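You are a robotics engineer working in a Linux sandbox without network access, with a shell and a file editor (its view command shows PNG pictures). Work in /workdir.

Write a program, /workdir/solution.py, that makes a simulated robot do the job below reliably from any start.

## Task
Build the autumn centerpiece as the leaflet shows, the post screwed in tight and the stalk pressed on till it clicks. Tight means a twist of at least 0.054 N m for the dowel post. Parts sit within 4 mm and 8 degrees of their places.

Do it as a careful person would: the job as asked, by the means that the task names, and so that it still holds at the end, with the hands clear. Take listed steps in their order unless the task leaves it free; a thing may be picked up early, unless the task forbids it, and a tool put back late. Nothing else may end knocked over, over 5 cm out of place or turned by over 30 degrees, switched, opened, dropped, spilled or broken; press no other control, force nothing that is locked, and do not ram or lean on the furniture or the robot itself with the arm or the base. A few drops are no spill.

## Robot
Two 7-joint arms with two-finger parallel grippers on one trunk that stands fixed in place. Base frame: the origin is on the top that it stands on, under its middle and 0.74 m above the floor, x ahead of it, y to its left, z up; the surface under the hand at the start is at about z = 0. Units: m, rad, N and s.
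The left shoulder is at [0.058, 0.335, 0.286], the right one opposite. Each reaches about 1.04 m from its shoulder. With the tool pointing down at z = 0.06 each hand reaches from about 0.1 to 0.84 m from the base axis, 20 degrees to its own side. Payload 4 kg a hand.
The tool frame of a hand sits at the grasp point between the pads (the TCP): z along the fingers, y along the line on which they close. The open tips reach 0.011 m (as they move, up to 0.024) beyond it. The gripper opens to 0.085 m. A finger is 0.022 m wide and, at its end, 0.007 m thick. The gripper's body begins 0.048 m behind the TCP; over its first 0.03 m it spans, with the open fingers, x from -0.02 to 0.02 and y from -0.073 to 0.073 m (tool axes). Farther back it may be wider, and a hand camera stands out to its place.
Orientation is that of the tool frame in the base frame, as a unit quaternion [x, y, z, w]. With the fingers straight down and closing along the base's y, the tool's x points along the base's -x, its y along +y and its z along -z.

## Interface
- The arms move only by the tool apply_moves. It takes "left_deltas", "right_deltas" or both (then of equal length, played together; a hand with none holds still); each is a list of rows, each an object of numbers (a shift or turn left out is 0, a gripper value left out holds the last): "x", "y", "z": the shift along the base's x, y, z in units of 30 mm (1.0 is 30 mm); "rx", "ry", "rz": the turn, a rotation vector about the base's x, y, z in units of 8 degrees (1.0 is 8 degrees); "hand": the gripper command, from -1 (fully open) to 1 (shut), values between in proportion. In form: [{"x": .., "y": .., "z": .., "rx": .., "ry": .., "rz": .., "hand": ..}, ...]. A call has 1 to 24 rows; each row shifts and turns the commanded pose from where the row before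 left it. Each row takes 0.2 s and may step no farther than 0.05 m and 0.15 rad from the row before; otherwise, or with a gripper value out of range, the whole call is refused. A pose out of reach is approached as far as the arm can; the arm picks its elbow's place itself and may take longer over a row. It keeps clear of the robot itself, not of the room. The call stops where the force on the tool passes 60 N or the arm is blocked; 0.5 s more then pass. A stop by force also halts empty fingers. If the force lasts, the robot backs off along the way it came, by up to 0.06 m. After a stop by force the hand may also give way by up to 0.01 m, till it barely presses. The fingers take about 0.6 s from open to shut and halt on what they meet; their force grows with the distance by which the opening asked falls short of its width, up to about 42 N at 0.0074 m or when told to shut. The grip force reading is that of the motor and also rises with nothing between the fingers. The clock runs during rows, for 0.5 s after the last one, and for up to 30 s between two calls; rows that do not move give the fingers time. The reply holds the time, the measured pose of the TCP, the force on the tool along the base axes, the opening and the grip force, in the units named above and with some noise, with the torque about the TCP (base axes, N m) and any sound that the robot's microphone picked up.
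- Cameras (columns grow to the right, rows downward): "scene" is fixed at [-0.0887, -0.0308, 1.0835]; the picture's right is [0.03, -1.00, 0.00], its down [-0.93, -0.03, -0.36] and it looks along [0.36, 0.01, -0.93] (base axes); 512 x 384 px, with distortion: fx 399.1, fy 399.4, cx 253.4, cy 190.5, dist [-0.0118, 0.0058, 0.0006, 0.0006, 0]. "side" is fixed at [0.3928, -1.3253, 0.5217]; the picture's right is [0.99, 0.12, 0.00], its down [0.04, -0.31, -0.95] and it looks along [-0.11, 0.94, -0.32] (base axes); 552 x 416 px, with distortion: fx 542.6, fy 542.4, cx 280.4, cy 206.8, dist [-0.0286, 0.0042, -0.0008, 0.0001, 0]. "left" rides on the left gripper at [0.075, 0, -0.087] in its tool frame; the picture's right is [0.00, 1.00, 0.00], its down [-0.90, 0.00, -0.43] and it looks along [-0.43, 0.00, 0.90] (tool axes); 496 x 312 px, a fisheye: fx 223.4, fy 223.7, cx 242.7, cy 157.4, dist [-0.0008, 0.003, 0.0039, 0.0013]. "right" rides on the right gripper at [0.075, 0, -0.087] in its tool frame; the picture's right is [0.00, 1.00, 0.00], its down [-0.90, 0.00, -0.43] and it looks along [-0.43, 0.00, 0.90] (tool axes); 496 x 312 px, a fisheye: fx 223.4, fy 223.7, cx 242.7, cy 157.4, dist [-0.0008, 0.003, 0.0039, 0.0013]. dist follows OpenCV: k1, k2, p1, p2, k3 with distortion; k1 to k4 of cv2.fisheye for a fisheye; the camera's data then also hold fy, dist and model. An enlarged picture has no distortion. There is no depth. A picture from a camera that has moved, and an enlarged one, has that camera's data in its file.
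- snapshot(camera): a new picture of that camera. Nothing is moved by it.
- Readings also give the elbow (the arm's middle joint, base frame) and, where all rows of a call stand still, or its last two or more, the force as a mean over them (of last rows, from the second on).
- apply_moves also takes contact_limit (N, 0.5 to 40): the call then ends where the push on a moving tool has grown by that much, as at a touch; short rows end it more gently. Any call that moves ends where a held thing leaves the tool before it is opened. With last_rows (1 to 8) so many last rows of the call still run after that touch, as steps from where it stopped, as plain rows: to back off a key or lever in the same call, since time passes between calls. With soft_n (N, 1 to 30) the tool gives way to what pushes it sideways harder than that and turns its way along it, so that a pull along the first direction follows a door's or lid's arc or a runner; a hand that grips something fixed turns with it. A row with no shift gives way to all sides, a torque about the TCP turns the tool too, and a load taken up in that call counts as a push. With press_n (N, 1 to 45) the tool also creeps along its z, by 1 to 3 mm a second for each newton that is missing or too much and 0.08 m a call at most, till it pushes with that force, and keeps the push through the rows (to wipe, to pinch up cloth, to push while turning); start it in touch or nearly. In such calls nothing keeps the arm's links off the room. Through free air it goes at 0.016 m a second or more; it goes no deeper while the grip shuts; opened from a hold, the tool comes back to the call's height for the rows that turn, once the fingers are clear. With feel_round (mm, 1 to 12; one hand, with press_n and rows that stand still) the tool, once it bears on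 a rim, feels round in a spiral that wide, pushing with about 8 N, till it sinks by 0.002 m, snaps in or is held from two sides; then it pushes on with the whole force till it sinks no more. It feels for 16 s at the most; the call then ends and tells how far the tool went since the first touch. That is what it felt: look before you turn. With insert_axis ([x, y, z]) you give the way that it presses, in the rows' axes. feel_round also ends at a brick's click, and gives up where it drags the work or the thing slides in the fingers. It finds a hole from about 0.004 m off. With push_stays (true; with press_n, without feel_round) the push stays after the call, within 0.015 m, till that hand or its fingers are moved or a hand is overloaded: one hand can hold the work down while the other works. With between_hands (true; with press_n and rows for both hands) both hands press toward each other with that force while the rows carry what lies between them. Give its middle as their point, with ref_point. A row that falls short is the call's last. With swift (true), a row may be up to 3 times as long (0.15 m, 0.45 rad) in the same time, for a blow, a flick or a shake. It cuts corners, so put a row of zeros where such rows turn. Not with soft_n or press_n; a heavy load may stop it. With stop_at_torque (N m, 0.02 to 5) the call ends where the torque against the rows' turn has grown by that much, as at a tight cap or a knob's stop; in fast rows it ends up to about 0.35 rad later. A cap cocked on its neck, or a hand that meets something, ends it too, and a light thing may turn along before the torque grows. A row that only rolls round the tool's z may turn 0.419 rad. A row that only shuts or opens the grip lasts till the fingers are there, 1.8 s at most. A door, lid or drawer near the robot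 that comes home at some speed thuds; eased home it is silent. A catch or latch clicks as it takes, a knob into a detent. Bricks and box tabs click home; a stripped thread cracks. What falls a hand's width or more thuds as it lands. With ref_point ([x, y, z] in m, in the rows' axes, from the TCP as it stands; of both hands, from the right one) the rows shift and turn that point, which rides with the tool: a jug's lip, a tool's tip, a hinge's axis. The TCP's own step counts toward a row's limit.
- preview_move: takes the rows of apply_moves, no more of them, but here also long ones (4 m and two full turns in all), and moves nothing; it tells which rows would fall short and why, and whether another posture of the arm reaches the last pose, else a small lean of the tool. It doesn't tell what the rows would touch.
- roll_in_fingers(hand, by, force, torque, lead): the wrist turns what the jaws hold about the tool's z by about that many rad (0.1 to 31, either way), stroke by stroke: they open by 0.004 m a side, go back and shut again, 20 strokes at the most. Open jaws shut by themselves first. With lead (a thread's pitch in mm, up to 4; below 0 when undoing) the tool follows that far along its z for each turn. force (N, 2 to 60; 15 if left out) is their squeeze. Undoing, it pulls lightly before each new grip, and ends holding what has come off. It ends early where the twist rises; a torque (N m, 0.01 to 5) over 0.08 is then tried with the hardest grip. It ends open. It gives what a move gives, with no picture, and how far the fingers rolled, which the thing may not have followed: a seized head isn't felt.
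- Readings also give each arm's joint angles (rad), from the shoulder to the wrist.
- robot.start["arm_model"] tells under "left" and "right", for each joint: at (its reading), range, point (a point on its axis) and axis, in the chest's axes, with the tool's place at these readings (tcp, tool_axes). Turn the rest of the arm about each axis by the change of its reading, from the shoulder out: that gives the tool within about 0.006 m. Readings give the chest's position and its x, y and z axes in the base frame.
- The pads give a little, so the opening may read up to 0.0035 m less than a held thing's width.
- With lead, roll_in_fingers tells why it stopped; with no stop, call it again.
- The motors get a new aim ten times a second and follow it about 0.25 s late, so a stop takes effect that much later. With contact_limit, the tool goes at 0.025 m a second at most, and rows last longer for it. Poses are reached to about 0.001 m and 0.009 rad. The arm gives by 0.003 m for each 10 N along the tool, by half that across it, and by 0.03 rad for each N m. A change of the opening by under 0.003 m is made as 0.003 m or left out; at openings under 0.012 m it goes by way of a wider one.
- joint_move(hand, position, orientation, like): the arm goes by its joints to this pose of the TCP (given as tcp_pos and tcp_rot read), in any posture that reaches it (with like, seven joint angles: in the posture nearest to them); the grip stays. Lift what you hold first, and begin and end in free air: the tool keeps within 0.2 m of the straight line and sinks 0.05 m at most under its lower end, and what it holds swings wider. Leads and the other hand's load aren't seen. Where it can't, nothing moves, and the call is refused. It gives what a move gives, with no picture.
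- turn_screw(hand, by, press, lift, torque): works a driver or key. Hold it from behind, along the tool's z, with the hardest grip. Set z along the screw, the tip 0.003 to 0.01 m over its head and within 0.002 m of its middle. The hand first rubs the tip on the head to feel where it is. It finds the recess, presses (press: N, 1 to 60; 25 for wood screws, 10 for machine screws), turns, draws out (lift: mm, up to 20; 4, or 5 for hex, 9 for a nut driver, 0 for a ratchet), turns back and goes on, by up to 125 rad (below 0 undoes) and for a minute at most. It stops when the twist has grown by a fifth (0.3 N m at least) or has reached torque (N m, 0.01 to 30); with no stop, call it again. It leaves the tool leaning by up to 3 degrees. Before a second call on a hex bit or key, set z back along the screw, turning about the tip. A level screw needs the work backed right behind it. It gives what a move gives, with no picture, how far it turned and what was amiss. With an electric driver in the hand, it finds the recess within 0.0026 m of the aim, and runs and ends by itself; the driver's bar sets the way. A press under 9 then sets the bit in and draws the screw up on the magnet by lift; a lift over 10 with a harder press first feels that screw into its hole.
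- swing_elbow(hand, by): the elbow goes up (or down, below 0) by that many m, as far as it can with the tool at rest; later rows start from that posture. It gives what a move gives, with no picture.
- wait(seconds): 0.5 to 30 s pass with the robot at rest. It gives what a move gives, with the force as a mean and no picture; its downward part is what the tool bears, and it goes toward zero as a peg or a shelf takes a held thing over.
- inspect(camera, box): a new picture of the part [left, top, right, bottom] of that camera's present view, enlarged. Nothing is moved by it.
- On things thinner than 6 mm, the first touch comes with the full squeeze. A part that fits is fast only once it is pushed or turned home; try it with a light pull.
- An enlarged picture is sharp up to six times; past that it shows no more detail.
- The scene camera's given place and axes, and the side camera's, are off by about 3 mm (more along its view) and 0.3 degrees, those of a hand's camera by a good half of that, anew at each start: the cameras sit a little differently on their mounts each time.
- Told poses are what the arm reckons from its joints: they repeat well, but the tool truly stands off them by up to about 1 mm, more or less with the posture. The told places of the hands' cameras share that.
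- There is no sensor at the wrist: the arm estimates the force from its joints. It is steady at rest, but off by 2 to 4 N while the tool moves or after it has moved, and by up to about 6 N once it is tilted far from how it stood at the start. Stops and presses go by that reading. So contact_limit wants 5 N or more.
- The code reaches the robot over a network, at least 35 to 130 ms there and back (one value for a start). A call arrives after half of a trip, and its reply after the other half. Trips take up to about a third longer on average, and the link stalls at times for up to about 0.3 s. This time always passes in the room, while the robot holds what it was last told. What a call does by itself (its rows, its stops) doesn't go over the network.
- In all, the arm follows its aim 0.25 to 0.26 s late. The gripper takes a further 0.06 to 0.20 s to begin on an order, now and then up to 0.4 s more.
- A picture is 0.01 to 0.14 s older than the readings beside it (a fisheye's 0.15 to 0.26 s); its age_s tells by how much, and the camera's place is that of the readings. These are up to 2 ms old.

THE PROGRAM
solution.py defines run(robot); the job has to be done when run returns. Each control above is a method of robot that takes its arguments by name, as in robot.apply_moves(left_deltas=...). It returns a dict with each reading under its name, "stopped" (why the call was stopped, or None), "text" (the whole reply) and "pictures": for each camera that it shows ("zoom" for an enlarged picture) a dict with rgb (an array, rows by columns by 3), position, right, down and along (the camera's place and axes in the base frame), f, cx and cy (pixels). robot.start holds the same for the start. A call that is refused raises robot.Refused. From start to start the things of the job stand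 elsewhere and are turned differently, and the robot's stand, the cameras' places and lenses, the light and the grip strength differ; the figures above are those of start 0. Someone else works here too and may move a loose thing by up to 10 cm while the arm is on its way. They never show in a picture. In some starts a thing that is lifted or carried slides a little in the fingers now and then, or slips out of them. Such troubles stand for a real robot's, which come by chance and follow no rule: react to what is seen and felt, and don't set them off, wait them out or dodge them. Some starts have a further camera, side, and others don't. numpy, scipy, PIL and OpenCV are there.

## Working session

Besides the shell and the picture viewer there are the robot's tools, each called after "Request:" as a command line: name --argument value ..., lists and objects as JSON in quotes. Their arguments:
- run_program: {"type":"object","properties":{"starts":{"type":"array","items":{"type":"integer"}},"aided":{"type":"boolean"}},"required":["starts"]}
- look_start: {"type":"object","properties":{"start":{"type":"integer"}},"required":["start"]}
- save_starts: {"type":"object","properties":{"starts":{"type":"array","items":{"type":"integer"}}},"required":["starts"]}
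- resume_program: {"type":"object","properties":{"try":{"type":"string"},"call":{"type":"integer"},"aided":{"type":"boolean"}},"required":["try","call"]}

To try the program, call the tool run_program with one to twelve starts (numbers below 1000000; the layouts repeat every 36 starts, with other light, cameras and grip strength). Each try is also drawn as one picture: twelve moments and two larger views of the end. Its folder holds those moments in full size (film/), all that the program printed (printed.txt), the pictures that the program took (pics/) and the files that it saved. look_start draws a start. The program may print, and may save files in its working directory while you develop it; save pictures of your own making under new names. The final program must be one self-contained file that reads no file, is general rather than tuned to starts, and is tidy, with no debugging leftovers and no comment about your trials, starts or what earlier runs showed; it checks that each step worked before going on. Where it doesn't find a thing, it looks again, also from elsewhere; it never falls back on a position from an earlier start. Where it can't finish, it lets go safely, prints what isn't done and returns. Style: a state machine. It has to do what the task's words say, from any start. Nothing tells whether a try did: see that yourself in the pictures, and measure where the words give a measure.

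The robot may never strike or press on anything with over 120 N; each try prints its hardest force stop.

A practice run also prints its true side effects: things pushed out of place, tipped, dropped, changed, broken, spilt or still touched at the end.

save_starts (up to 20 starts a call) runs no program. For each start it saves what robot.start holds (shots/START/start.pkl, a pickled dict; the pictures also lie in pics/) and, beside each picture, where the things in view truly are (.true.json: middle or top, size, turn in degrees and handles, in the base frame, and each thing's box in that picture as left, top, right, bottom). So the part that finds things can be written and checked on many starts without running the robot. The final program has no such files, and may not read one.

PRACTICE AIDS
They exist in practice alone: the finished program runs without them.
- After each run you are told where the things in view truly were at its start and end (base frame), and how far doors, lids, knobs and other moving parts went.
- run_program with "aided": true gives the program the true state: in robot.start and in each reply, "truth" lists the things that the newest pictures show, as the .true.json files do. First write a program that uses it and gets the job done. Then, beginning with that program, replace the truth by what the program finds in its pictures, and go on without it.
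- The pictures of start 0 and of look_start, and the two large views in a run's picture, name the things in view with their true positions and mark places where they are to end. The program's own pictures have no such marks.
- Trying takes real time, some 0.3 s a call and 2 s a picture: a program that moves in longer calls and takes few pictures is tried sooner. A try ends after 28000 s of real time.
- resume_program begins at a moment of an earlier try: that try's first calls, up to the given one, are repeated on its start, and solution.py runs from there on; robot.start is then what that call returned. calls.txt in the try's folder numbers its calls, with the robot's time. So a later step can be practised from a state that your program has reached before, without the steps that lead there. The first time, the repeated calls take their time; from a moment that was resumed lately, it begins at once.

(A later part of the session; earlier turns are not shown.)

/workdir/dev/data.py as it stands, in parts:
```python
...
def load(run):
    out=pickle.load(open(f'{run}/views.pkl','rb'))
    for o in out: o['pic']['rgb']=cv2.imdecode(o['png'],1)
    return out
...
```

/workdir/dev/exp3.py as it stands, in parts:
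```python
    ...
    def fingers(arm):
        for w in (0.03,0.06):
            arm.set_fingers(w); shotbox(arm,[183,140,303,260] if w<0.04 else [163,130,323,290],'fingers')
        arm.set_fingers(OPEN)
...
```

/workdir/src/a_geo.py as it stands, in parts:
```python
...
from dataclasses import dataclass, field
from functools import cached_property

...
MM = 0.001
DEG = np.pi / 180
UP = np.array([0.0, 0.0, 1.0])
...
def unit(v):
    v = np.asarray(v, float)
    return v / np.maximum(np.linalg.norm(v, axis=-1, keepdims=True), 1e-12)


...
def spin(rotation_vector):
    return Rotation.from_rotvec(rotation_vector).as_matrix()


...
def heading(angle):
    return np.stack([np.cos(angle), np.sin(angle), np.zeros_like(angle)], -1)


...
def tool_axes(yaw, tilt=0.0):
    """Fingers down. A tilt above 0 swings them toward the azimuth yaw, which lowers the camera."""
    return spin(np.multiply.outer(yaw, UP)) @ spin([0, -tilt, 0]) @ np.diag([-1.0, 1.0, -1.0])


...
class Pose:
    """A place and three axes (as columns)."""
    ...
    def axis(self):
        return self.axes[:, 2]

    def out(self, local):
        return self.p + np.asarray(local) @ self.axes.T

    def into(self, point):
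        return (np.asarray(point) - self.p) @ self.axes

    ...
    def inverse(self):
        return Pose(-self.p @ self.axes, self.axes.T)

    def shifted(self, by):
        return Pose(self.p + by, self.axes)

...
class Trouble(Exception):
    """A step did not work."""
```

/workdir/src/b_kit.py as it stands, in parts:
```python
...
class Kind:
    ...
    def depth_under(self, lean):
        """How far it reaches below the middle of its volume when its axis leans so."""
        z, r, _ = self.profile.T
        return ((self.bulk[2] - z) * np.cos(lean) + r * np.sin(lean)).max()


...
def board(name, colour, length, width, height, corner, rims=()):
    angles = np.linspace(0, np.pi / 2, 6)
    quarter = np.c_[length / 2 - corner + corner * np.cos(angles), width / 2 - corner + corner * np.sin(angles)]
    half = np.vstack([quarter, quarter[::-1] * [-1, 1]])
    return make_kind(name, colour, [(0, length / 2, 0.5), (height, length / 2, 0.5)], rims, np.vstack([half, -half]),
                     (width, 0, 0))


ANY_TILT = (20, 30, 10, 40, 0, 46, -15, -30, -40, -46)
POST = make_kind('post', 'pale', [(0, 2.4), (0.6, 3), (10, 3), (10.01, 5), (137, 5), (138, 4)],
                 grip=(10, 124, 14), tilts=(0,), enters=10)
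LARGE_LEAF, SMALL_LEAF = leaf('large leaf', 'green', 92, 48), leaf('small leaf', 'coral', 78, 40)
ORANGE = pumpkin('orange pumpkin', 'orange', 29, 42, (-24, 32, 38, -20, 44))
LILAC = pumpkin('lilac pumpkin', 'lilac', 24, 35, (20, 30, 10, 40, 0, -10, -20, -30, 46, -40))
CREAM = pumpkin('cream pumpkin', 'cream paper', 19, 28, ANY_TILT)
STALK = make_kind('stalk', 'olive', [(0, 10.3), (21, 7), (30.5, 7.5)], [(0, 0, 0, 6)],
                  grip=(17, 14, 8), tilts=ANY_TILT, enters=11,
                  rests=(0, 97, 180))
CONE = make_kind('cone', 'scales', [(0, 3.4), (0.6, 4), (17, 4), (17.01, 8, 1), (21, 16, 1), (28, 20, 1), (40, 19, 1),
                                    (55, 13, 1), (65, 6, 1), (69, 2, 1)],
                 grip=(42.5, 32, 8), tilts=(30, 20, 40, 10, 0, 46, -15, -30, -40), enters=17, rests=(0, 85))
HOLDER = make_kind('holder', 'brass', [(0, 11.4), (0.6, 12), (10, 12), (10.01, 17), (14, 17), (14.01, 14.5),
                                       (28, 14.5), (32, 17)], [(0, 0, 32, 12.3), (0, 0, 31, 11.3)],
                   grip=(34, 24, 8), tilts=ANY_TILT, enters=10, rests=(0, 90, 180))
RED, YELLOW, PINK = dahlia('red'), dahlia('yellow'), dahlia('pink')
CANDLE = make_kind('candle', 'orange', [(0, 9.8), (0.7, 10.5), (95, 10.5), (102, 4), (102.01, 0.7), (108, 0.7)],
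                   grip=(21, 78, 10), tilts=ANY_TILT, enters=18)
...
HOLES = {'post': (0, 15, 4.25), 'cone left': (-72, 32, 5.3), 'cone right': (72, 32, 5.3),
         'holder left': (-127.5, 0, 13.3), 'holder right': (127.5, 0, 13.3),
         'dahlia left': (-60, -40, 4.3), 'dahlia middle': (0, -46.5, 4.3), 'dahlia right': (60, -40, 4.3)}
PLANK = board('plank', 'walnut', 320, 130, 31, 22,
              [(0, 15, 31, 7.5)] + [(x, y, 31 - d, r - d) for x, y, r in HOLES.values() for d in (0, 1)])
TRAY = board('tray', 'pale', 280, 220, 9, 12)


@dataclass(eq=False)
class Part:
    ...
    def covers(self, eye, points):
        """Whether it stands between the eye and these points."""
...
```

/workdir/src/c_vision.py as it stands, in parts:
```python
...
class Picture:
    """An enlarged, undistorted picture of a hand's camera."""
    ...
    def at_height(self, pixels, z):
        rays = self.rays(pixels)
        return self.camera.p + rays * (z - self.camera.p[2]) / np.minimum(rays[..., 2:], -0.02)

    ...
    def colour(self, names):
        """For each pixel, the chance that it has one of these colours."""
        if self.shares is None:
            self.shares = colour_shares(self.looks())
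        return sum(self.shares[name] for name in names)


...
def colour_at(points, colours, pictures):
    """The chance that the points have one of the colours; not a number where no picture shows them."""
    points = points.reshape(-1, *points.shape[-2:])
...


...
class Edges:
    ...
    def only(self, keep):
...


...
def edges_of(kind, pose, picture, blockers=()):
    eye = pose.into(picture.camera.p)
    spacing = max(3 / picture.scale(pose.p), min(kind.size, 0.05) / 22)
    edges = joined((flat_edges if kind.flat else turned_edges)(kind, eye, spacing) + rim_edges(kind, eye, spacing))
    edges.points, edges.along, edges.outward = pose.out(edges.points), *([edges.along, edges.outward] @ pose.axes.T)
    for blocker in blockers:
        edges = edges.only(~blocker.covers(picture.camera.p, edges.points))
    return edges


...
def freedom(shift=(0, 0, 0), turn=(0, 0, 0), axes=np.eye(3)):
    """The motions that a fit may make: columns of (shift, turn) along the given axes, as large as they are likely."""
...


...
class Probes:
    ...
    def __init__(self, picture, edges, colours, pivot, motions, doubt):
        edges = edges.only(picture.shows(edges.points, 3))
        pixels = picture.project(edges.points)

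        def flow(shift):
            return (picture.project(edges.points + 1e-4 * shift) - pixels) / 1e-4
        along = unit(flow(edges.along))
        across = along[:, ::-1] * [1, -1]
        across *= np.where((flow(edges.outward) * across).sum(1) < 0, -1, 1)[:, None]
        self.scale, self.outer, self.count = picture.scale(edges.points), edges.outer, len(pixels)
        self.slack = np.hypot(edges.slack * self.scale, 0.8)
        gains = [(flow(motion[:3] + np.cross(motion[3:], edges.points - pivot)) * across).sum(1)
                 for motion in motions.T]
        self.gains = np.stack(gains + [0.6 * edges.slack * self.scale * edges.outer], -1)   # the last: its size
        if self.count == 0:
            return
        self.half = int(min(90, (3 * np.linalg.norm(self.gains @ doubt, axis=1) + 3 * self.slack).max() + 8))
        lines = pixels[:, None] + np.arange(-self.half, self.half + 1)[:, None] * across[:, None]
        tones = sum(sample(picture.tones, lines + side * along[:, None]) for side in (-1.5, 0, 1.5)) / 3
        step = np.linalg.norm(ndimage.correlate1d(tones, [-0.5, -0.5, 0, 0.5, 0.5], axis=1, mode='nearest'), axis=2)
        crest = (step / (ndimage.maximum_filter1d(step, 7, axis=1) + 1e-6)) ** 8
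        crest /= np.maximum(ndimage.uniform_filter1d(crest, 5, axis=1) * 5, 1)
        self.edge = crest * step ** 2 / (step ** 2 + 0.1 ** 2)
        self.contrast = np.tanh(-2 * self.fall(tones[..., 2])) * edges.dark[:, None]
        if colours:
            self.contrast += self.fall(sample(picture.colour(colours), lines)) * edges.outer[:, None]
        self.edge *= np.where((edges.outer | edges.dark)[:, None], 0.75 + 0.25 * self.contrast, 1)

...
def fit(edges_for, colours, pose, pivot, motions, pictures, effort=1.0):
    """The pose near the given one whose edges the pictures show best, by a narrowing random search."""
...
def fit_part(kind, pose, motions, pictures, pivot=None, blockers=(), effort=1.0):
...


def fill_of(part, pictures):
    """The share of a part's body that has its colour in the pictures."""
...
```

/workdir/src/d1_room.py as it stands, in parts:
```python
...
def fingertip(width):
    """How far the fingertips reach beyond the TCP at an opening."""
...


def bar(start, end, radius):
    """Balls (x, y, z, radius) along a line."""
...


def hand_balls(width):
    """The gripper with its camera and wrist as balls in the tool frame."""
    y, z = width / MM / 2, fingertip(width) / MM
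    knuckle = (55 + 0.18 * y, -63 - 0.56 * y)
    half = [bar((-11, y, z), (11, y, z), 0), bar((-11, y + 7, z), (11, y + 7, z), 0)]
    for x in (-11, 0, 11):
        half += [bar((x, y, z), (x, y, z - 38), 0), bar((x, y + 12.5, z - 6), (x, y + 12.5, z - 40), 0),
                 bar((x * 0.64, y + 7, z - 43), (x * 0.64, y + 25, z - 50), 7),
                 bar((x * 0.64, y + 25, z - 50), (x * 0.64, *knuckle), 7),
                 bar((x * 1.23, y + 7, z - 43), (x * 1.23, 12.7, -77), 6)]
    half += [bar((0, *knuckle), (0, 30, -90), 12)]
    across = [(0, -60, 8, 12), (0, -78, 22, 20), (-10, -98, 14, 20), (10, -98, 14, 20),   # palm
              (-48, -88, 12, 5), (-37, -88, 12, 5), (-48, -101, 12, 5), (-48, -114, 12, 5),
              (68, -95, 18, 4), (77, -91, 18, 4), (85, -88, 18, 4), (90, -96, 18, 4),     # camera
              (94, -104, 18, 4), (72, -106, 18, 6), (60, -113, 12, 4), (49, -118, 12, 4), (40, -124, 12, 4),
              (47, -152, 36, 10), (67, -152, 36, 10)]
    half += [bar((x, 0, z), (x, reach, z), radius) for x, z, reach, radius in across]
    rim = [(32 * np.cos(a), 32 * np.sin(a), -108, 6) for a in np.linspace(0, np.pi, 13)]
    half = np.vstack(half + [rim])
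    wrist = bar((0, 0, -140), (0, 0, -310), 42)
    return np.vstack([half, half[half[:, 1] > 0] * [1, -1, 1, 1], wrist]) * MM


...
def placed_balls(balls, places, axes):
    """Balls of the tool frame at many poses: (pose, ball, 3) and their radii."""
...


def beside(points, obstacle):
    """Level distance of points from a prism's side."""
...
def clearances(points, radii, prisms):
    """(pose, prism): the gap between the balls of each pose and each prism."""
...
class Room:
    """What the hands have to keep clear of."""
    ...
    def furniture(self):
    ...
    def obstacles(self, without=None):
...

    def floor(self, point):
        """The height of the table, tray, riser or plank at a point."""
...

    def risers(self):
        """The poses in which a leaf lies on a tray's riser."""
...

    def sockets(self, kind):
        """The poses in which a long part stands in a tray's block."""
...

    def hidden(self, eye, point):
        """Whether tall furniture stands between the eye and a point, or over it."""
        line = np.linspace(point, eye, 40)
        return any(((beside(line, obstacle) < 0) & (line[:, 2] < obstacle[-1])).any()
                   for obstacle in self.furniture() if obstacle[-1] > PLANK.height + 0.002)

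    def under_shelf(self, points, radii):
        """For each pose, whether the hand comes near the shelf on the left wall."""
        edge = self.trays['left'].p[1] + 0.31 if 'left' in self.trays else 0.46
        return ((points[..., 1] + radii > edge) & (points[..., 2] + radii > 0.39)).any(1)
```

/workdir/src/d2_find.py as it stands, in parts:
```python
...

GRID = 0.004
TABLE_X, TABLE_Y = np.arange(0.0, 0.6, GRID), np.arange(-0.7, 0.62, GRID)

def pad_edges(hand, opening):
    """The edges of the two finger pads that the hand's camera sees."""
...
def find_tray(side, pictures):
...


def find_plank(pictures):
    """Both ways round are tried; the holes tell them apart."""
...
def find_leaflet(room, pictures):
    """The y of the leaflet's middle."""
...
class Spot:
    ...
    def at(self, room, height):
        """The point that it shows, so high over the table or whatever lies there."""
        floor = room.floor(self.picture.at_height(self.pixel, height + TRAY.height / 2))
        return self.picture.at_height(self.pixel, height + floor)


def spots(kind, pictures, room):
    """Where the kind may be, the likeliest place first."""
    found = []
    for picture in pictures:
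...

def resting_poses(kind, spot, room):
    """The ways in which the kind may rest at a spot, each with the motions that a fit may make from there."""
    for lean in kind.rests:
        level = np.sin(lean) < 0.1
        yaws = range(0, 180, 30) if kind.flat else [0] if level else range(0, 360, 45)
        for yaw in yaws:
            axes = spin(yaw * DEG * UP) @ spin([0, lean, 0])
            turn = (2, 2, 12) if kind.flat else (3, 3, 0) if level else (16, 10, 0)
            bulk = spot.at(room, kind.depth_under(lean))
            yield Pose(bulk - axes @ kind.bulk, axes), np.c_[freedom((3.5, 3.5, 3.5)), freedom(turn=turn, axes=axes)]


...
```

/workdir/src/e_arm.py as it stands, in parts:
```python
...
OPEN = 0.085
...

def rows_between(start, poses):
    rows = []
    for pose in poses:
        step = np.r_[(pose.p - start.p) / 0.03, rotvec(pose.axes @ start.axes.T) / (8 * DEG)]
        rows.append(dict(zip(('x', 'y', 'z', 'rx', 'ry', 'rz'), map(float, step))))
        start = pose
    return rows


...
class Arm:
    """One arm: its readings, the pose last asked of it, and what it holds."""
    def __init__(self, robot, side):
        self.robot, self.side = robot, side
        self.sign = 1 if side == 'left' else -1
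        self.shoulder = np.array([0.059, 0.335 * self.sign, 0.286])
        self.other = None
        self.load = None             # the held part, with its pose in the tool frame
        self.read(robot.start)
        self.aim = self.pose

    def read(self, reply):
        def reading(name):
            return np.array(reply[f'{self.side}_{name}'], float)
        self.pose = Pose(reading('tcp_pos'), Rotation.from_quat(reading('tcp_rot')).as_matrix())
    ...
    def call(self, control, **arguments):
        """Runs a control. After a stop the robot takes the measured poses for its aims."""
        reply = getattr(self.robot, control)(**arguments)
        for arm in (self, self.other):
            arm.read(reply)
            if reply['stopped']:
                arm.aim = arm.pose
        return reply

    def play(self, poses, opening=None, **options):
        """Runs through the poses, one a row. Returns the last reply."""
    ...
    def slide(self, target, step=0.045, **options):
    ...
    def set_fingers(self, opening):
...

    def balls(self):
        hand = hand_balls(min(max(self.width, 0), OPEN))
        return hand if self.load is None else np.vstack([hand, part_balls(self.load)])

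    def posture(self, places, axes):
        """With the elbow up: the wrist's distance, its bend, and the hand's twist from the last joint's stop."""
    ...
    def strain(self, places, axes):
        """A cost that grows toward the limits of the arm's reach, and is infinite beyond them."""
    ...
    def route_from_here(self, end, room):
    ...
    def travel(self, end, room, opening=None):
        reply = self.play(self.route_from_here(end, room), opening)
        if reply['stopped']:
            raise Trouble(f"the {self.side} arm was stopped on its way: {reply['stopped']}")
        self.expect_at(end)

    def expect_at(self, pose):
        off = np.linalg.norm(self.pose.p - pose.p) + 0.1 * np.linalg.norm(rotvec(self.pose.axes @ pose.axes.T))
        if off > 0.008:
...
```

View /workdir/m.png

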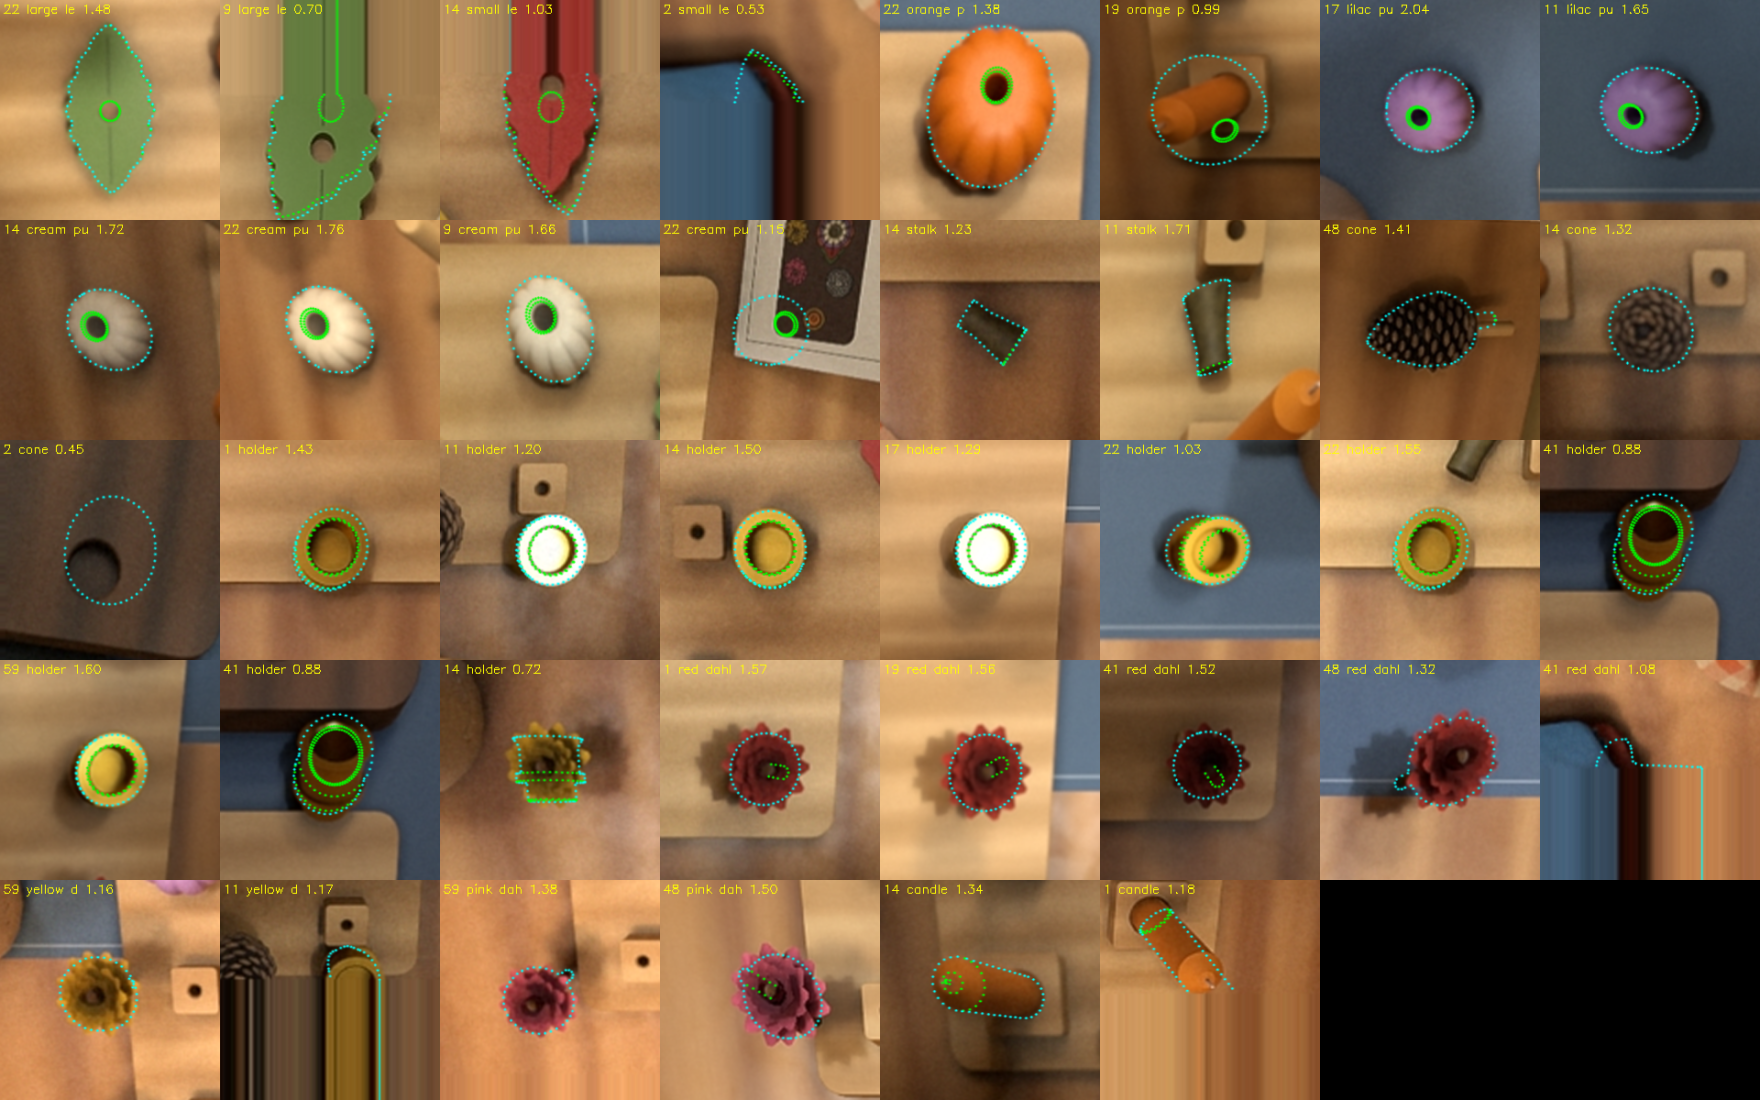

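View /workdir/m0.png

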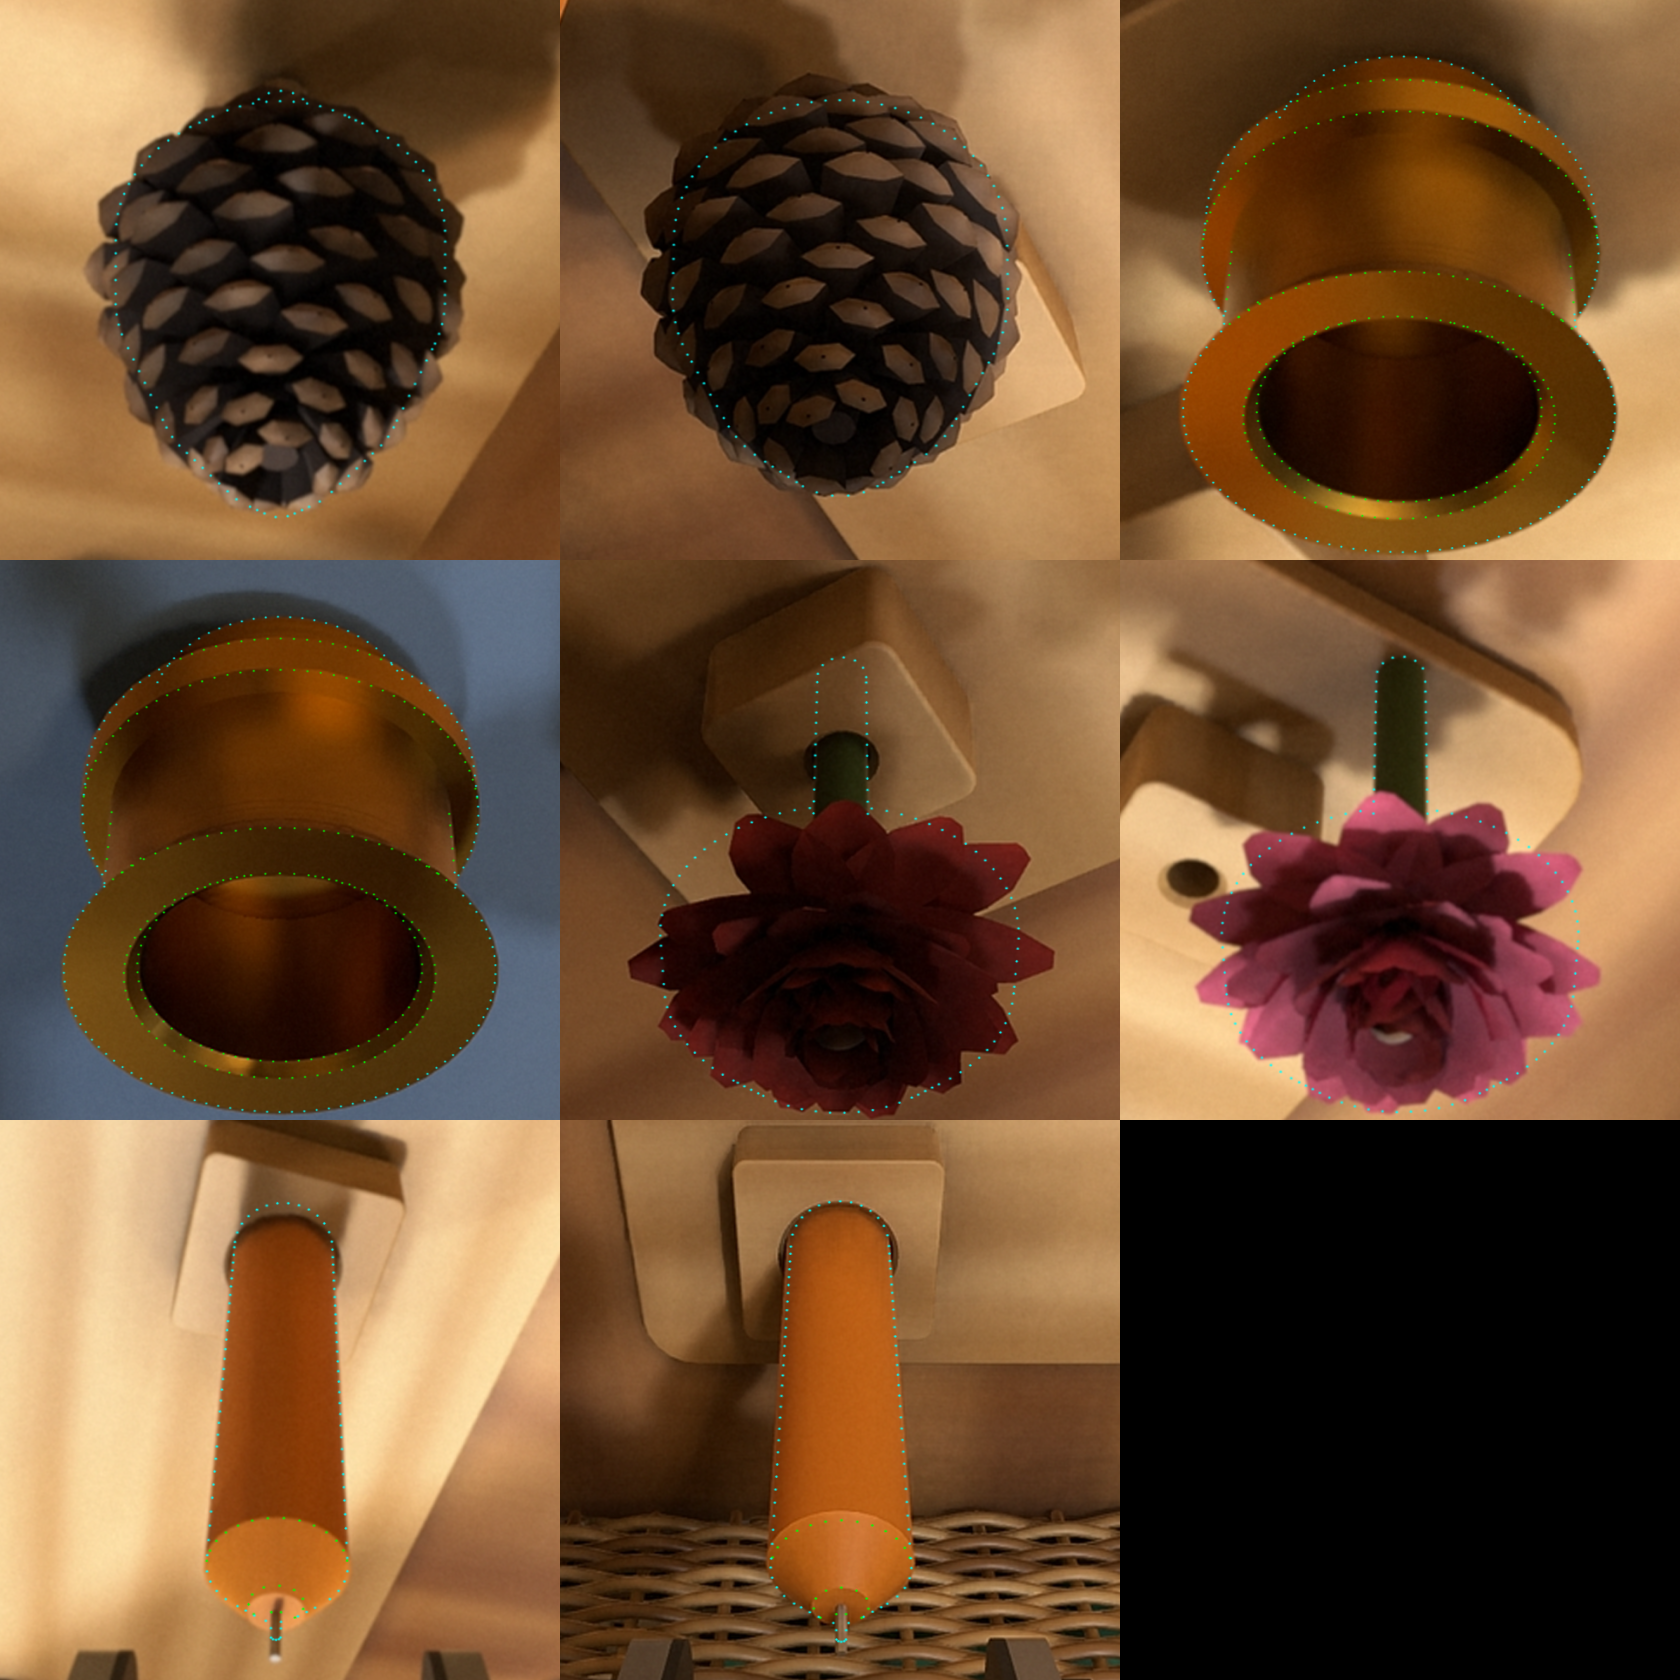

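```bash
cd /workdir && python3 - <<'E'
s=open('src/b_kit.py').read()
s=s.replace("(95, 10.5), (102, 4), (102.01, 0.7), (108, 0.7)]","(98, 10.5), (108, 4)]")
s=s.replace("""(17.01, 8, 1), (21, 16, 1), (28, 20, 1), (40, 19, 1),
                                    (55, 13, 1), (65, 6, 1), (69, 2, 1)]""","""(17.01, 9, 1), (21, 17, 1), (28, 21, 1), (40, 20.5, 1),
                                    (55, 14.5, 1), (65, 8, 1), (69, 3, 1)]""")
s=s.replace("ANY_TILT = (20, 30, 10, 40, 0, 46, -15, -30, -40, -46)","ANY_TILT = (20, 30, 10, 40, 0, 46, -15, -30, -40, -46, 55, -55, -65, 65, -75, -90)")
s=s.replace("grip=(10, 124, 14), tilts=(0,), enters=10)","grip=(10, 124, 14), tilts=(0, -20, -45, -60, -75, -90, 60, 75), enters=10)")
s=s.replace("grip=(17, 14, 8), tilts=ANY_TILT, enters=11,","grip=(17, 15, 8), tilts=(-75, -60, -90, -45, -30, 30, 45, 60, 75, 90, 10, -105), enters=11,")
s=s.replace("tilts=(30, 20, 40, 10, 0, 46, -15, -30, -40), enters=17, rests","tilts=(30, 40) + ANY_TILT[:1] + ANY_TILT[4:], enters=17, rests")
open('src/b_kit.py','w').write(s)

s=open('src/c_vision.py').read()
s=s.replace("        edges = edges.only(picture.shows(edges.points, 3))\n        pixels","        pixels")
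s=s.replace("""    for blocker in blockers:
        edges = edges.only(~blocker.covers""","""    edges = edges.only(picture.shows(edges.points, 3))
    for blocker in blockers:
        edges = edges.only(~blocker.covers""")
open('src/c_vision.py','w').write(s)

s=open('src/d1_room.py').read()
old=s[s.index("    def hidden(self"):s.index("    def under_shelf(")]
s=s.replace(old,'''    def hidden(self, eye, point):
        """Whether tall furniture stands between the eye and a point, or over it."""
        line = np.linspace(point, eye, 40)
        return any(((beside(line, obstacle) < 0) & (line[:, 2] < obstacle[-1])).any()
                   for obstacle in self.furniture() if obstacle[-1] > PLANK.height + 0.002)

    def move_plank(self, pose):
        """The plank has shifted, and with it what is built on it."""
        for part in self.built:
            part.pose = pose @ self.plank.inverse() @ part.pose
        self.plank = pose

''')
open('src/d1_room.py','w').write(s)

s=open('src/d2_find.py').read()
old=s[s.index("def resting_poses"):]
s=s.replace(old,'''def resting_freedom(kind, pose, shift=3.5):
    """The motions that a fit may make from a guess of how a part rests."""
    turn = (2, 2, 12) if kind.flat else (3, 3, 0) if abs(pose.axis[2]) > 0.99 else (16, 10, 0)
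    return np.c_[freedom((shift, shift, shift)), freedom(turn=turn, axes=pose.axes)]


def resting_poses(kind, spot, room, raised):
    """The ways in which the kind may rest at a spot."""
    for lean in kind.rests:
        for yaw in range(0, 180, 30) if kind.flat else [0] if np.sin(lean) < 0.1 else range(0, 360, 45):
            axes = spin(yaw * DEG * UP) @ spin([0, lean, 0])
            bulk = spot.at(room, kind.depth_under(lean)) if raised is None else raised
            yield Pose(bulk - axes @ kind.bulk, axes)


def triangulated(kind, spot, pictures):
    """The point on the line of sight to a spot where all the pictures show the kind's colour."""
    line = spot.picture.at_height(spot.pixel, np.arange(0.0, 0.17, 0.001)[:, None])
    cloud = line[:, None] + (kind.body - kind.bulk)
    shown = np.min([np.nan_to_num(colour_at(cloud, kind.colours, [picture])).mean(1) for picture in pictures], 0)
    return line[ndimage.gaussian_filter1d(shown, 3).argmax()]


def best_views(kind, point, pictures):
    """The pictures that show most of the kind's colour round a point."""
    fills = np.array([fill_of(Part(kind, Pose(point - kind.bulk)), [picture]) for picture in pictures])
    return [pictures[i] for i in np.argsort(-fills)[:3] if fills[i] >= 0.6 * fills.max()]


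def likelihood(found):
    """Parts mostly stand upright, and seldom on their heads."""
    return found.score + 0.1 * found.pose.axis[2]


def fit_at(kind, spot, pictures, room, stereo):
    """The pose that best explains a spot."""
    raised = triangulated(kind, spot, pictures) if stereo else None
    views = pictures if stereo else best_views(kind, spot.at(room, kind.bulk[2]), pictures)
    rough = [fit_part(kind, pose, resting_freedom(kind, pose), views, effort=0.4)
             for pose in resting_poses(kind, spot, room, raised)]
    fits = [fit_part(kind, found.pose, 0.6 * resting_freedom(kind, found.pose), views)
            for found in sorted(rough, key=likelihood)[-3:]]
    return max(fits, key=likelihood)


def fit_in_socket(kind, socket, pictures, stereo):
    views = pictures if stereo else best_views(kind, socket.out(kind.bulk), pictures)
    block = Part(BLOCK, socket)
    return fit_part(kind, socket, freedom((2.5, 2.5, 1), (0.7, 0.7, 0)), views, socket.p, [block])


def sightings(kind, pictures, room, count, stereo=False):
    """Fits for the likeliest places of a kind in the pictures, best first."""
    fits = [fit_in_socket(kind, socket, pictures, stereo) for socket in room.sockets(kind)
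            if kind.height > 0.1 and any(picture.shows(socket.out(kind.bulk)) for picture in pictures)]
    for found in fits:
        found.support += SOCKET_CREDIT
    places = [spot for spot in spots(kind, pictures, room) if not room.is_built(kind, spot)]
    fits += [fit_at(kind, spot, pictures, room, stereo) for spot in places[:count]]
    return sorted((found for found in fits if found.score > kind.needs), key=lambda found: -found.score)


def overlap(part, other):
    return np.linalg.norm(part.pose.out(part.kind.bulk) - other.pose.out(other.kind.bulk)) < 0.022


def take_stock(wanted, pictures, room):
    """Adds the wanted kinds that the pictures show to the room's loose parts, each place going to its best fit."""
    wanted = list(wanted)
    fits = [(found.score, Part(kind, found.pose)) for kind in dict.fromkeys(wanted)
            for found in sightings(kind, pictures, room, wanted.count(kind) + 1)]
    for _, part in sorted(fits, key=lambda pair: -pair[0]):
        if part.kind in wanted and not any(overlap(part, other) for other in room.loose + room.built):
            wanted.remove(part.kind)
            room.loose.append(part)
''')
s=s.replace("    places = [spot for spot in spots(kind, pictures, room) if not room.is_built(kind, spot)]\n","""    places = [spot for spot in spots(kind, pictures, room) if not any(spot.shows(part) for part in room.built)]
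""")
s=s.replace('''        return self.picture.at_height(self.pixel, height + floor)
''','''        return self.picture.at_height(self.pixel, height + floor)

    def shows(self, part):
        eye = self.picture.camera.p
        return part.covers(eye, self.picture.at_height(self.pixel[None], 0.0))[0]
''')
s=s.replace("found.score > kind.needs","found.score > SEEN")
s=s.replace("GRID = 0.004\n","SEEN = 0.85             # the least score of a fit that counts as a sighting\nSOCKET_CREDIT = 0.3     # for a long part that stands in its block\nGRID = 0.004\n")
open('src/d2_find.py','w').write(s)
s=open('src/b_kit.py').read()
s=s.replace("TRAY = board('tray', 'pale', 280, 220, 9, 12)\n","TRAY = board('tray', 'pale', 280, 220, 9, 12)\nBLOCK = board('block', 'pale', 36, 36, 20, 2)\n")
open('src/b_kit.py','w').write(s)

s=open('src/e_arm.py').read()
s=s.replace('''        self.aim = self.pose

    def read''','''        self.aim = self.pose
        self.lens = robot.start['pictures'][side]
        self.mount = self.pose.inverse() @ camera_pose(self.lens)

    def read''')
s=s.replace('''def rows_between(''','''def camera_pose(data):
    axes = np.array([data['right'], data['down'], data['along']]).T
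    return Pose(data['position'], Rotation.from_matrix(axes).as_matrix())


def rows_between(''')
s=s.replace('''        """Runs a control. After a stop the robot takes the measured poses for its aims."""
        reply = getattr(self.robot, control)(**arguments)
        for arm in (self, self.other):
            arm.read(reply)
            if reply['stopped']:
                arm.aim = arm.pose
        return reply
''','''        """Runs a control. After a stop, or a control that moves by itself, the aim is where the tool is."""
        reply = getattr(self.robot, control)(**arguments)
        self.read(reply)
        self.other.read(reply)
        if reply['stopped'] or control != 'apply_moves':
            self.aim = self.pose
        return reply
''')
s=s.replace('''    def balls(self):''','''    def picture(self, box, focus):
        data = self.robot.inspect(camera=self.side, box=[int(edge) for edge in box])['pictures']['zoom']
        tool = Pose(self.pose.p, camera_pose(data).axes @ self.mount.axes.T)
        return Picture(data, tool @ self.mount, tool, self.width, focus)

    def look(self, point, reach):
        """An enlarged picture of what lies within reach of a point."""
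        seen = (self.pose @ self.mount).into(point)
        angle = np.arctan2(np.hypot(seen[0], seen[1]), seen[2])
        middle = [self.lens['cx'], self.lens['cy']] + self.lens['f'] * angle * unit(seen[:2])
        half = np.clip(self.lens['f'] * np.arctan(reach / np.linalg.norm(seen)), 42, 150)
        middle = np.clip(middle, half, np.array(self.lens['rgb'].shape[1::-1]) - half)
        return self.picture(np.r_[middle - half, middle + half], point)

    def look_wide(self):
        """Two enlarged pictures of the table beyond the fingers."""
        camera = self.pose @ self.mount
        sight = camera.axes @ [0, -0.3, 1]
        focus = camera.p + sight * (0.03 - camera.p[2]) / sight[2]
        x, y = self.lens['cx'], self.lens['cy']
        return [self.picture([left, y - 147, left + 170, y + 23], focus) for left in (x - 155, x - 15)]

    def calibrate(self):
        """Finds where the camera truly sits from where it sees the finger pads."""
        pictures = []
        for opening in (0.03, 0.06):
            self.set_fingers(opening)
            pictures.append(self.look(self.pose.out([0, 0, 0.003]), opening / 2 + 0.016))
        found = fit(lambda now, picture: pad_edges(picture.tool.shifted(now.p), picture.opening), (), Pose([0, 0, 0]),
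                    self.pose.p, freedom((1.8, 1.3, 2.2), axes=self.pose.axes), pictures, effort=3)
        if found.support > 0.6:
            self.mount = self.mount.shifted(-found.pose.p @ self.pose.axes)
        self.set_fingers(OPEN)

    def held(self):
        """The held part as it stands in the room."""
        return Part(self.load.kind, self.pose @ self.load.pose)

    def balls(self):''')
s=s.replace('''        reply = self.play(self.route_from_here(end, room), opening)
        if reply['stopped']:
            raise Trouble(f"the {self.side} arm was stopped on its way: {reply['stopped']}")
        self.expect_at(end)

    def expect_at(self, pose):
        off''','''        if np.linalg.norm(self.aim.p - self.pose.p) > 0.003:
            self.aim = self.pose
        self.expect_at(end, self.play(self.route_from_here(end, room), opening))

    def go(self, end, step=0.02, **options):
        """A straight move that must get there."""
        self.expect_at(end, self.slide(end, step, **options))

    def expect_at(self, pose, reply):
        if reply['stopped']:
            raise Trouble(f"the {self.side} arm was stopped on its way: {reply['stopped']}")
        off''')
open('src/e_arm.py','w').write(s)
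E
cat > src/f_plan.py <<'E'


# ---------------------------------------------------------------- choosing viewpoints and grips

@dataclass
class Option:
    """A pose of the tool that is free and within reach."""
    cost: float
    pose: Pose
    opening: float = OPEN
    drop: float = 0.0      # how far over its seat the part is let go


@dataclass
class Plan:
    cost: float
    pick: Option
    place: Option


def nearby(prisms, point, reach=0.35):
    return prisms[[beside(point, obstacle) < reach for obstacle in prisms]]


def crowding(arm, room, balls, places, axes, prisms, gap=0.0005):
    """For each pose, a cost for narrow gaps and strained postures; infinite where the hand doesn't fit."""
    lifted = np.c_[places[:, :2], np.maximum(places[:, 2] + 0.04, np.minimum(places[:, 2] + 0.1, 0.26))]
    cost = arm.strain(places, axes) + arm.strain(lifted, axes)
    able = np.isfinite(cost)
    if able.any():
        points, radii = placed_balls(balls, places[able], axes[able])
        gaps = clearances(points, radii, prisms)
        blocked = (gaps.min(1) < gap) | room.under_shelf(points + (lifted - places)[able, None], radii)
        cost[able] += np.where(blocked, np.inf, 3 * np.exp(-np.maximum(gaps, 0) / 0.004).sum(1))
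    return cost


def options_of(costs, places, axes, **details):
    return [Option(costs[i], Pose(places[i], axes[i]), **details) for i in np.flatnonzero(np.isfinite(costs))]


def distinct(options, count):
    """The cheapest options that differ in their direction."""
    kept = []
    for option in sorted(options, key=lambda option: option.cost):
        if len(kept) < count and all(option.pose.axes[:, 1] @ other.pose.axes[:, 1] < 0.9 for other in kept):
            kept.append(option)
    return kept


def viewpoints(arm, room, point, distance, leans, stride=0.0, subject=None):
    """Tool poses from which the camera sees a point, also from a stride to either side, best first."""
    yaws, options = np.arange(0, 360, 15) * DEG, []
    prisms, balls = nearby(room.obstacles(), point, 0.5), arm.balls()
    others = [part for part in room.loose + room.built
              if part is not subject and np.linalg.norm(part.middle - point) < 0.2]
    around = point + 0.018 * heading(np.arange(6) * 60 * DEG)
    for rank, lean in enumerate(leans):
        axes = tool_axes(yaws, lean - 15 * DEG)
        eyes = point - distance * (heading(yaws) * np.sin(lean) - UP * np.cos(lean))
        places = eyes - axes @ arm.mount.p
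        costs = 0.7 * rank + 0.1 * abs(arm.posture(places, axes)[2] - np.pi + arm.joints[6])
        for step in {-stride, stride}:
            costs += crowding(arm, room, balls, places + step * axes[..., 1], axes, prisms, gap=0.02)
            for i in np.flatnonzero(np.isfinite(costs)):
                eye = eyes[i] + step * axes[i, :, 1]
                costs[i] += 5 * room.hidden(eye, point) + 4 * sum(part.covers(eye, around).mean() for part in others)
        options += options_of(costs, places, axes)
    return [option.pose for option in distinct(options, 6)]


def turns_of(kind):
    """The turns about its axis that leave a part looking the same."""
    return spin(np.multiply.outer([0, np.pi] if kind.flat else np.arange(0, 360, 7.5) * DEG, UP))


def grip_of(kind, tilt, depth):
    """The tool's pose in the frame of a part that lies so deep between the fingers."""
    axes = tool_axes(0.0, tilt)
    return Pose(kind.grip_at * UP - axes[:, 2] * (fingertip(kind.width) - depth), axes)


def tool_poses(kind, pose, grip):
    """Places and axes of the tool for a grip on a part, all round it."""
    frames = pose.axes @ turns_of(kind)
    return pose.p + frames @ grip.p, frames @ grip.axes


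def pick_options(arm, room, part, grip):
    kind = part.kind
    places, axes = tool_poses(kind, part.pose, grip)
    able = (abs(axes[:, 2, 1]) < 0.27) & (axes[:, 2, 2] < -0.5)
    places, axes = places[able], axes[able]
    prisms = nearby(room.obstacles(without=part), part.middle)
    options = []
    for spare, price in ((0.016, 0.0), (0.009, 0.5), (0.005, 1.5)) if able.any() else ():
        opening = min(max(kind.width, 2 * kind.radius * (not kind.flat)) + spare, OPEN)
        balls = np.vstack([hand_balls(opening), hand_balls(kind.width, tips_only=True)])
        costs = crowding(arm, room, balls, places, axes, prisms) + price + 4 * abs(axes[:, 2, 1])
        options += options_of(costs, places, axes, opening=opening)
    return options


def place_options(arm, room, kind, grip, seat, without=None):
    places, axes = tool_poses(kind, seat, grip)
    opening = min(kind.width + 0.009, OPEN)
    balls = np.vstack([hand_balls(kind.width), hand_balls(opening)])
    prisms = nearby(room.obstacles(without), seat.p)
    options = []
    for drop in (0.0, 0.004, 0.008, 0.012) if kind.enters == 0 else (0.0,):
        costs = crowding(arm, room, balls, places + drop * UP, axes, prisms) + 150 * drop
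        options += options_of(costs, places + drop * UP, axes, opening=opening, drop=drop)
    return options


def plans(arm, room, part, seat, tilts):
    """Ways to take a part to a seat in one grip, best first."""
    kind, found = part.kind, []
    for rank, tilt in enumerate(tilts):
        if found and min(plan.cost for plan in found) < 0.3 * rank and len(found) > 12:
            break
        for depth in {kind.grip_depth, min(kind.grip_depth, 0.004), 0.0015}:
            grip = grip_of(kind, tilt, depth)
            picks = distinct(pick_options(arm, room, part, grip), 4)
            places = distinct(place_options(arm, room, kind, grip, seat, part), 4) if picks else []
            for pick in picks:
                for place in places:
                    twists = [arm.posture(option.pose.p, option.pose.axes)[2] for option in (pick, place)]
                    price = 0.3 * rank + 3 * (1 - depth / kind.grip_depth) + 0.03 * abs(twists[0] - twists[1])
                    found.append(Plan(pick.cost + place.cost + price, pick, place))
    return sorted(found, key=lambda plan: plan.cost)


def free_places(arm, room, without, count):
    """The roomiest places on the table or a tray within the arm's easy reach."""
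    xs, ys = np.meshgrid(np.arange(0.14, 0.5, 0.02), np.arange(-0.5, 0.5, 0.02))
    points = np.c_[xs.ravel(), ys.ravel(), np.zeros(xs.size)]
    room_around = np.full(len(points), 0.1)
    for obstacle in room.obstacles(without)[1:]:
        side = beside(points, obstacle)
        room_around = np.minimum(room_around, 2 * abs(side) if obstacle[-1] <= TRAY.height else side)
    between = (points[:, 1] < room.trays['left'].p[1] + 0.1) & (points[:, 1] > room.trays['right'].p[1] - 0.1)
    distance = np.linalg.norm((points - arm.shoulder)[:, :2], axis=1)
    worth = np.where(between, room_around - 0.15 * abs(distance - 0.38), -1)
    places = []
    for point in points[np.argsort(-worth)]:
        if len(places) < count and all(np.linalg.norm(point[:2] - other[:2]) > 0.08 for other in places):
            places.append(point + room.floor(point) * UP)
    return places


def stopovers(arm, room, part):
    """Poses in which a part may be set down to be taken with a better grip, the most helpful first."""
    kind = part.kind
    if kind.flat:
        return [riser for riser in room.risers()
                if all(np.linalg.norm(other.middle - riser.p) > 0.06 for other in room.loose if other is not part)]
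    places = free_places(arm, room, part, 3)
    poses = [Pose(place) for place in places] if kind.profile[0, 1] > 0.007 else []
    if kind.rests[1] > 60 * DEG:
        for place in places:
            for yaw in np.arange(0, 360, 60) * DEG:
                axes = spin(yaw * UP) @ spin([0, kind.rests[1], 0])
                poses.append(Pose(place + kind.depth_under(kind.rests[1]) * UP - axes @ kind.bulk, axes))
    return poses
E
python3 - <<'E'
s=open('/workdir/src/d1_room.py').read()
old=s[s.index("def hand_balls"):s.index("    for x in (-11, 0, 11):")]
s=s.replace(old,'''@lru_cache(64)
def hand_balls(width, tips_only=False):
    """The gripper with its camera and wrist as balls in the tool frame."""
    y, z = width / MM / 2, fingertip(width) / MM
    knuckle = (55 + 0.18 * y, -63 - 0.56 * y)
    half = [bar((-11, y, z), (11, y, z), 0), bar((-11, y + 7, z), (11, y + 7, z), 0)]
    if tips_only:
        return np.vstack(half + [tip * [1, -1, 1, 1] for tip in half]) * MM
''')
open('/workdir/src/d1_room.py','w').write(s)
s=open('/workdir/src/a_geo.py').read()
s=s.replace("import cached_property","import cached_property, lru_cache")
open('/workdir/src/a_geo.py','w').write(s)
E
cat > src/g_job.py <<'E'


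# ---------------------------------------------------------------- the job

@dataclass
class Step:
    kind: Kind
    hole: str
    foot: float     # the height of its foot when it sits
    guide: Kind     # what it goes into or onto

    @property
    def mouth(self):
        """The height of its foot when it begins to enter."""
        return {PLANK: 0.031, POST: 0.159, HOLDER: 0.053}[self.guide]

    @property
    def name(self):
        return f'{self.kind.name} ({self.hole})'

    def seat(self, room):
        return room.plank @ Pose([HOLES[self.hole][0] * MM, HOLES[self.hole][1] * MM, self.foot])


STEPS = [Step(kind, hole, foot * MM, guide) for kind, hole, foot, guide in (
    (POST, 'post', 21, PLANK), (LARGE_LEAF, 'post', 31, POST), (ORANGE, 'post', 36, POST),
    (SMALL_LEAF, 'post', 78, POST), (LILAC, 'post', 83, POST), (CREAM, 'post', 118, POST), (STALK, 'post', 146, POST),
    (CONE, 'cone left', 14, PLANK), (CONE, 'cone right', 14, PLANK),
    (HOLDER, 'holder left', 21, PLANK), (HOLDER, 'holder right', 21, PLANK),
    (YELLOW, 'dahlia middle', 15, PLANK), (RED, 'dahlia left', 15, PLANK), (PINK, 'dahlia right', 15, PLANK),
    (CANDLE, 'holder left', 35, HOLDER), (CANDLE, 'holder right', 35, HOLDER))]
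TRIES = 8                        # troubles that one step may run into
ALL_TILTS = tuple(np.array([0, 20, -20, 45, -45, 60, -60, 75, -75, 90, -90, 120, -120, 135, -135]) * DEG)


class Builder:
    """The state machine. Each state is a method that does its part and returns the next state."""

    def __init__(self, robot):
        self.robot, self.room = robot, Room()
        self.left, self.right = Arm(robot, 'left'), Arm(robot, 'right')
        self.left.other, self.right.other = self.right, self.left
        self.arm = self.left
        self.todo, self.troubles = list(STEPS), 0
        self.part = None             # the part in work
        self.views = []              # close pictures of it
        self.plan = None
        self.stopover = None         # where it is to be set down first, if anywhere
        self.mouth = None            # the point at which its foot is to enter
        self.last_seen = None

    def run(self):
        state = self.survey
        while state is not None:
            try:
                state = state()
            except (Trouble, self.robot.Refused) as trouble:
                print(f'{state.__name__}: {trouble}')
                self.troubles += 1
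                state = self.recover if self.troubles <= TRIES else self.give_up if self.troubles < 2 * TRIES else None
        for step in self.todo:
            print(f'not done: {step.name}')

    @property
    def step(self):
        return self.todo[0]

    @property
    def seat(self):
        return self.stopover or self.step.seat(self.room)

    # ------------------------------------------------------------ states: finding

    def survey(self):
        """Finds the trays, the plank, the leaflet and the parts from high above."""
        room, pictures = self.room, []
        shift = 0.04 * (self.troubles % 3)
        for arm, ys in ((self.right, [-0.33]), (self.left, [0.24, 0.03, 0.24]), (self.right, [-0.12])):
            for y in ys:
                self.fly_over(arm, 0.31 - shift, y)
                if len(pictures) < 6 or arm is self.right:
                    pictures += arm.look_wide()
        for arm in (self.left, self.right):
            arm.calibrate()
        middle = {side: find_tray(side, pictures).pose.p for side in ('left', 'right')}
        for arm, y, limit in ((self.left, middle['left'][1] + 0.09, 0.34), (self.right, middle['right'][1] - 0.17, 0.38)):
            if abs(y) > limit:
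                self.fly_over(arm, 0.31 - shift, y)
                pictures += arm.look_wide()
        for picture in pictures:
            picture.camera = picture.tool @ picture.arm_mount()
        trays, plank = {side: find_tray(side, pictures) for side in ('left', 'right')}, find_plank(pictures)
        if min(found.score for found in (plank, *trays.values())) < SEEN:
            raise Trouble('the plank or a tray was not found')
        room.trays, room.plank = {side: found.pose for side, found in trays.items()}, plank.pose
        room.leaflet_y = find_leaflet(room, pictures)
        take_stock([step.kind for step in self.todo], pictures, room)
        return self.choose
E
```

```text
(no output)
```

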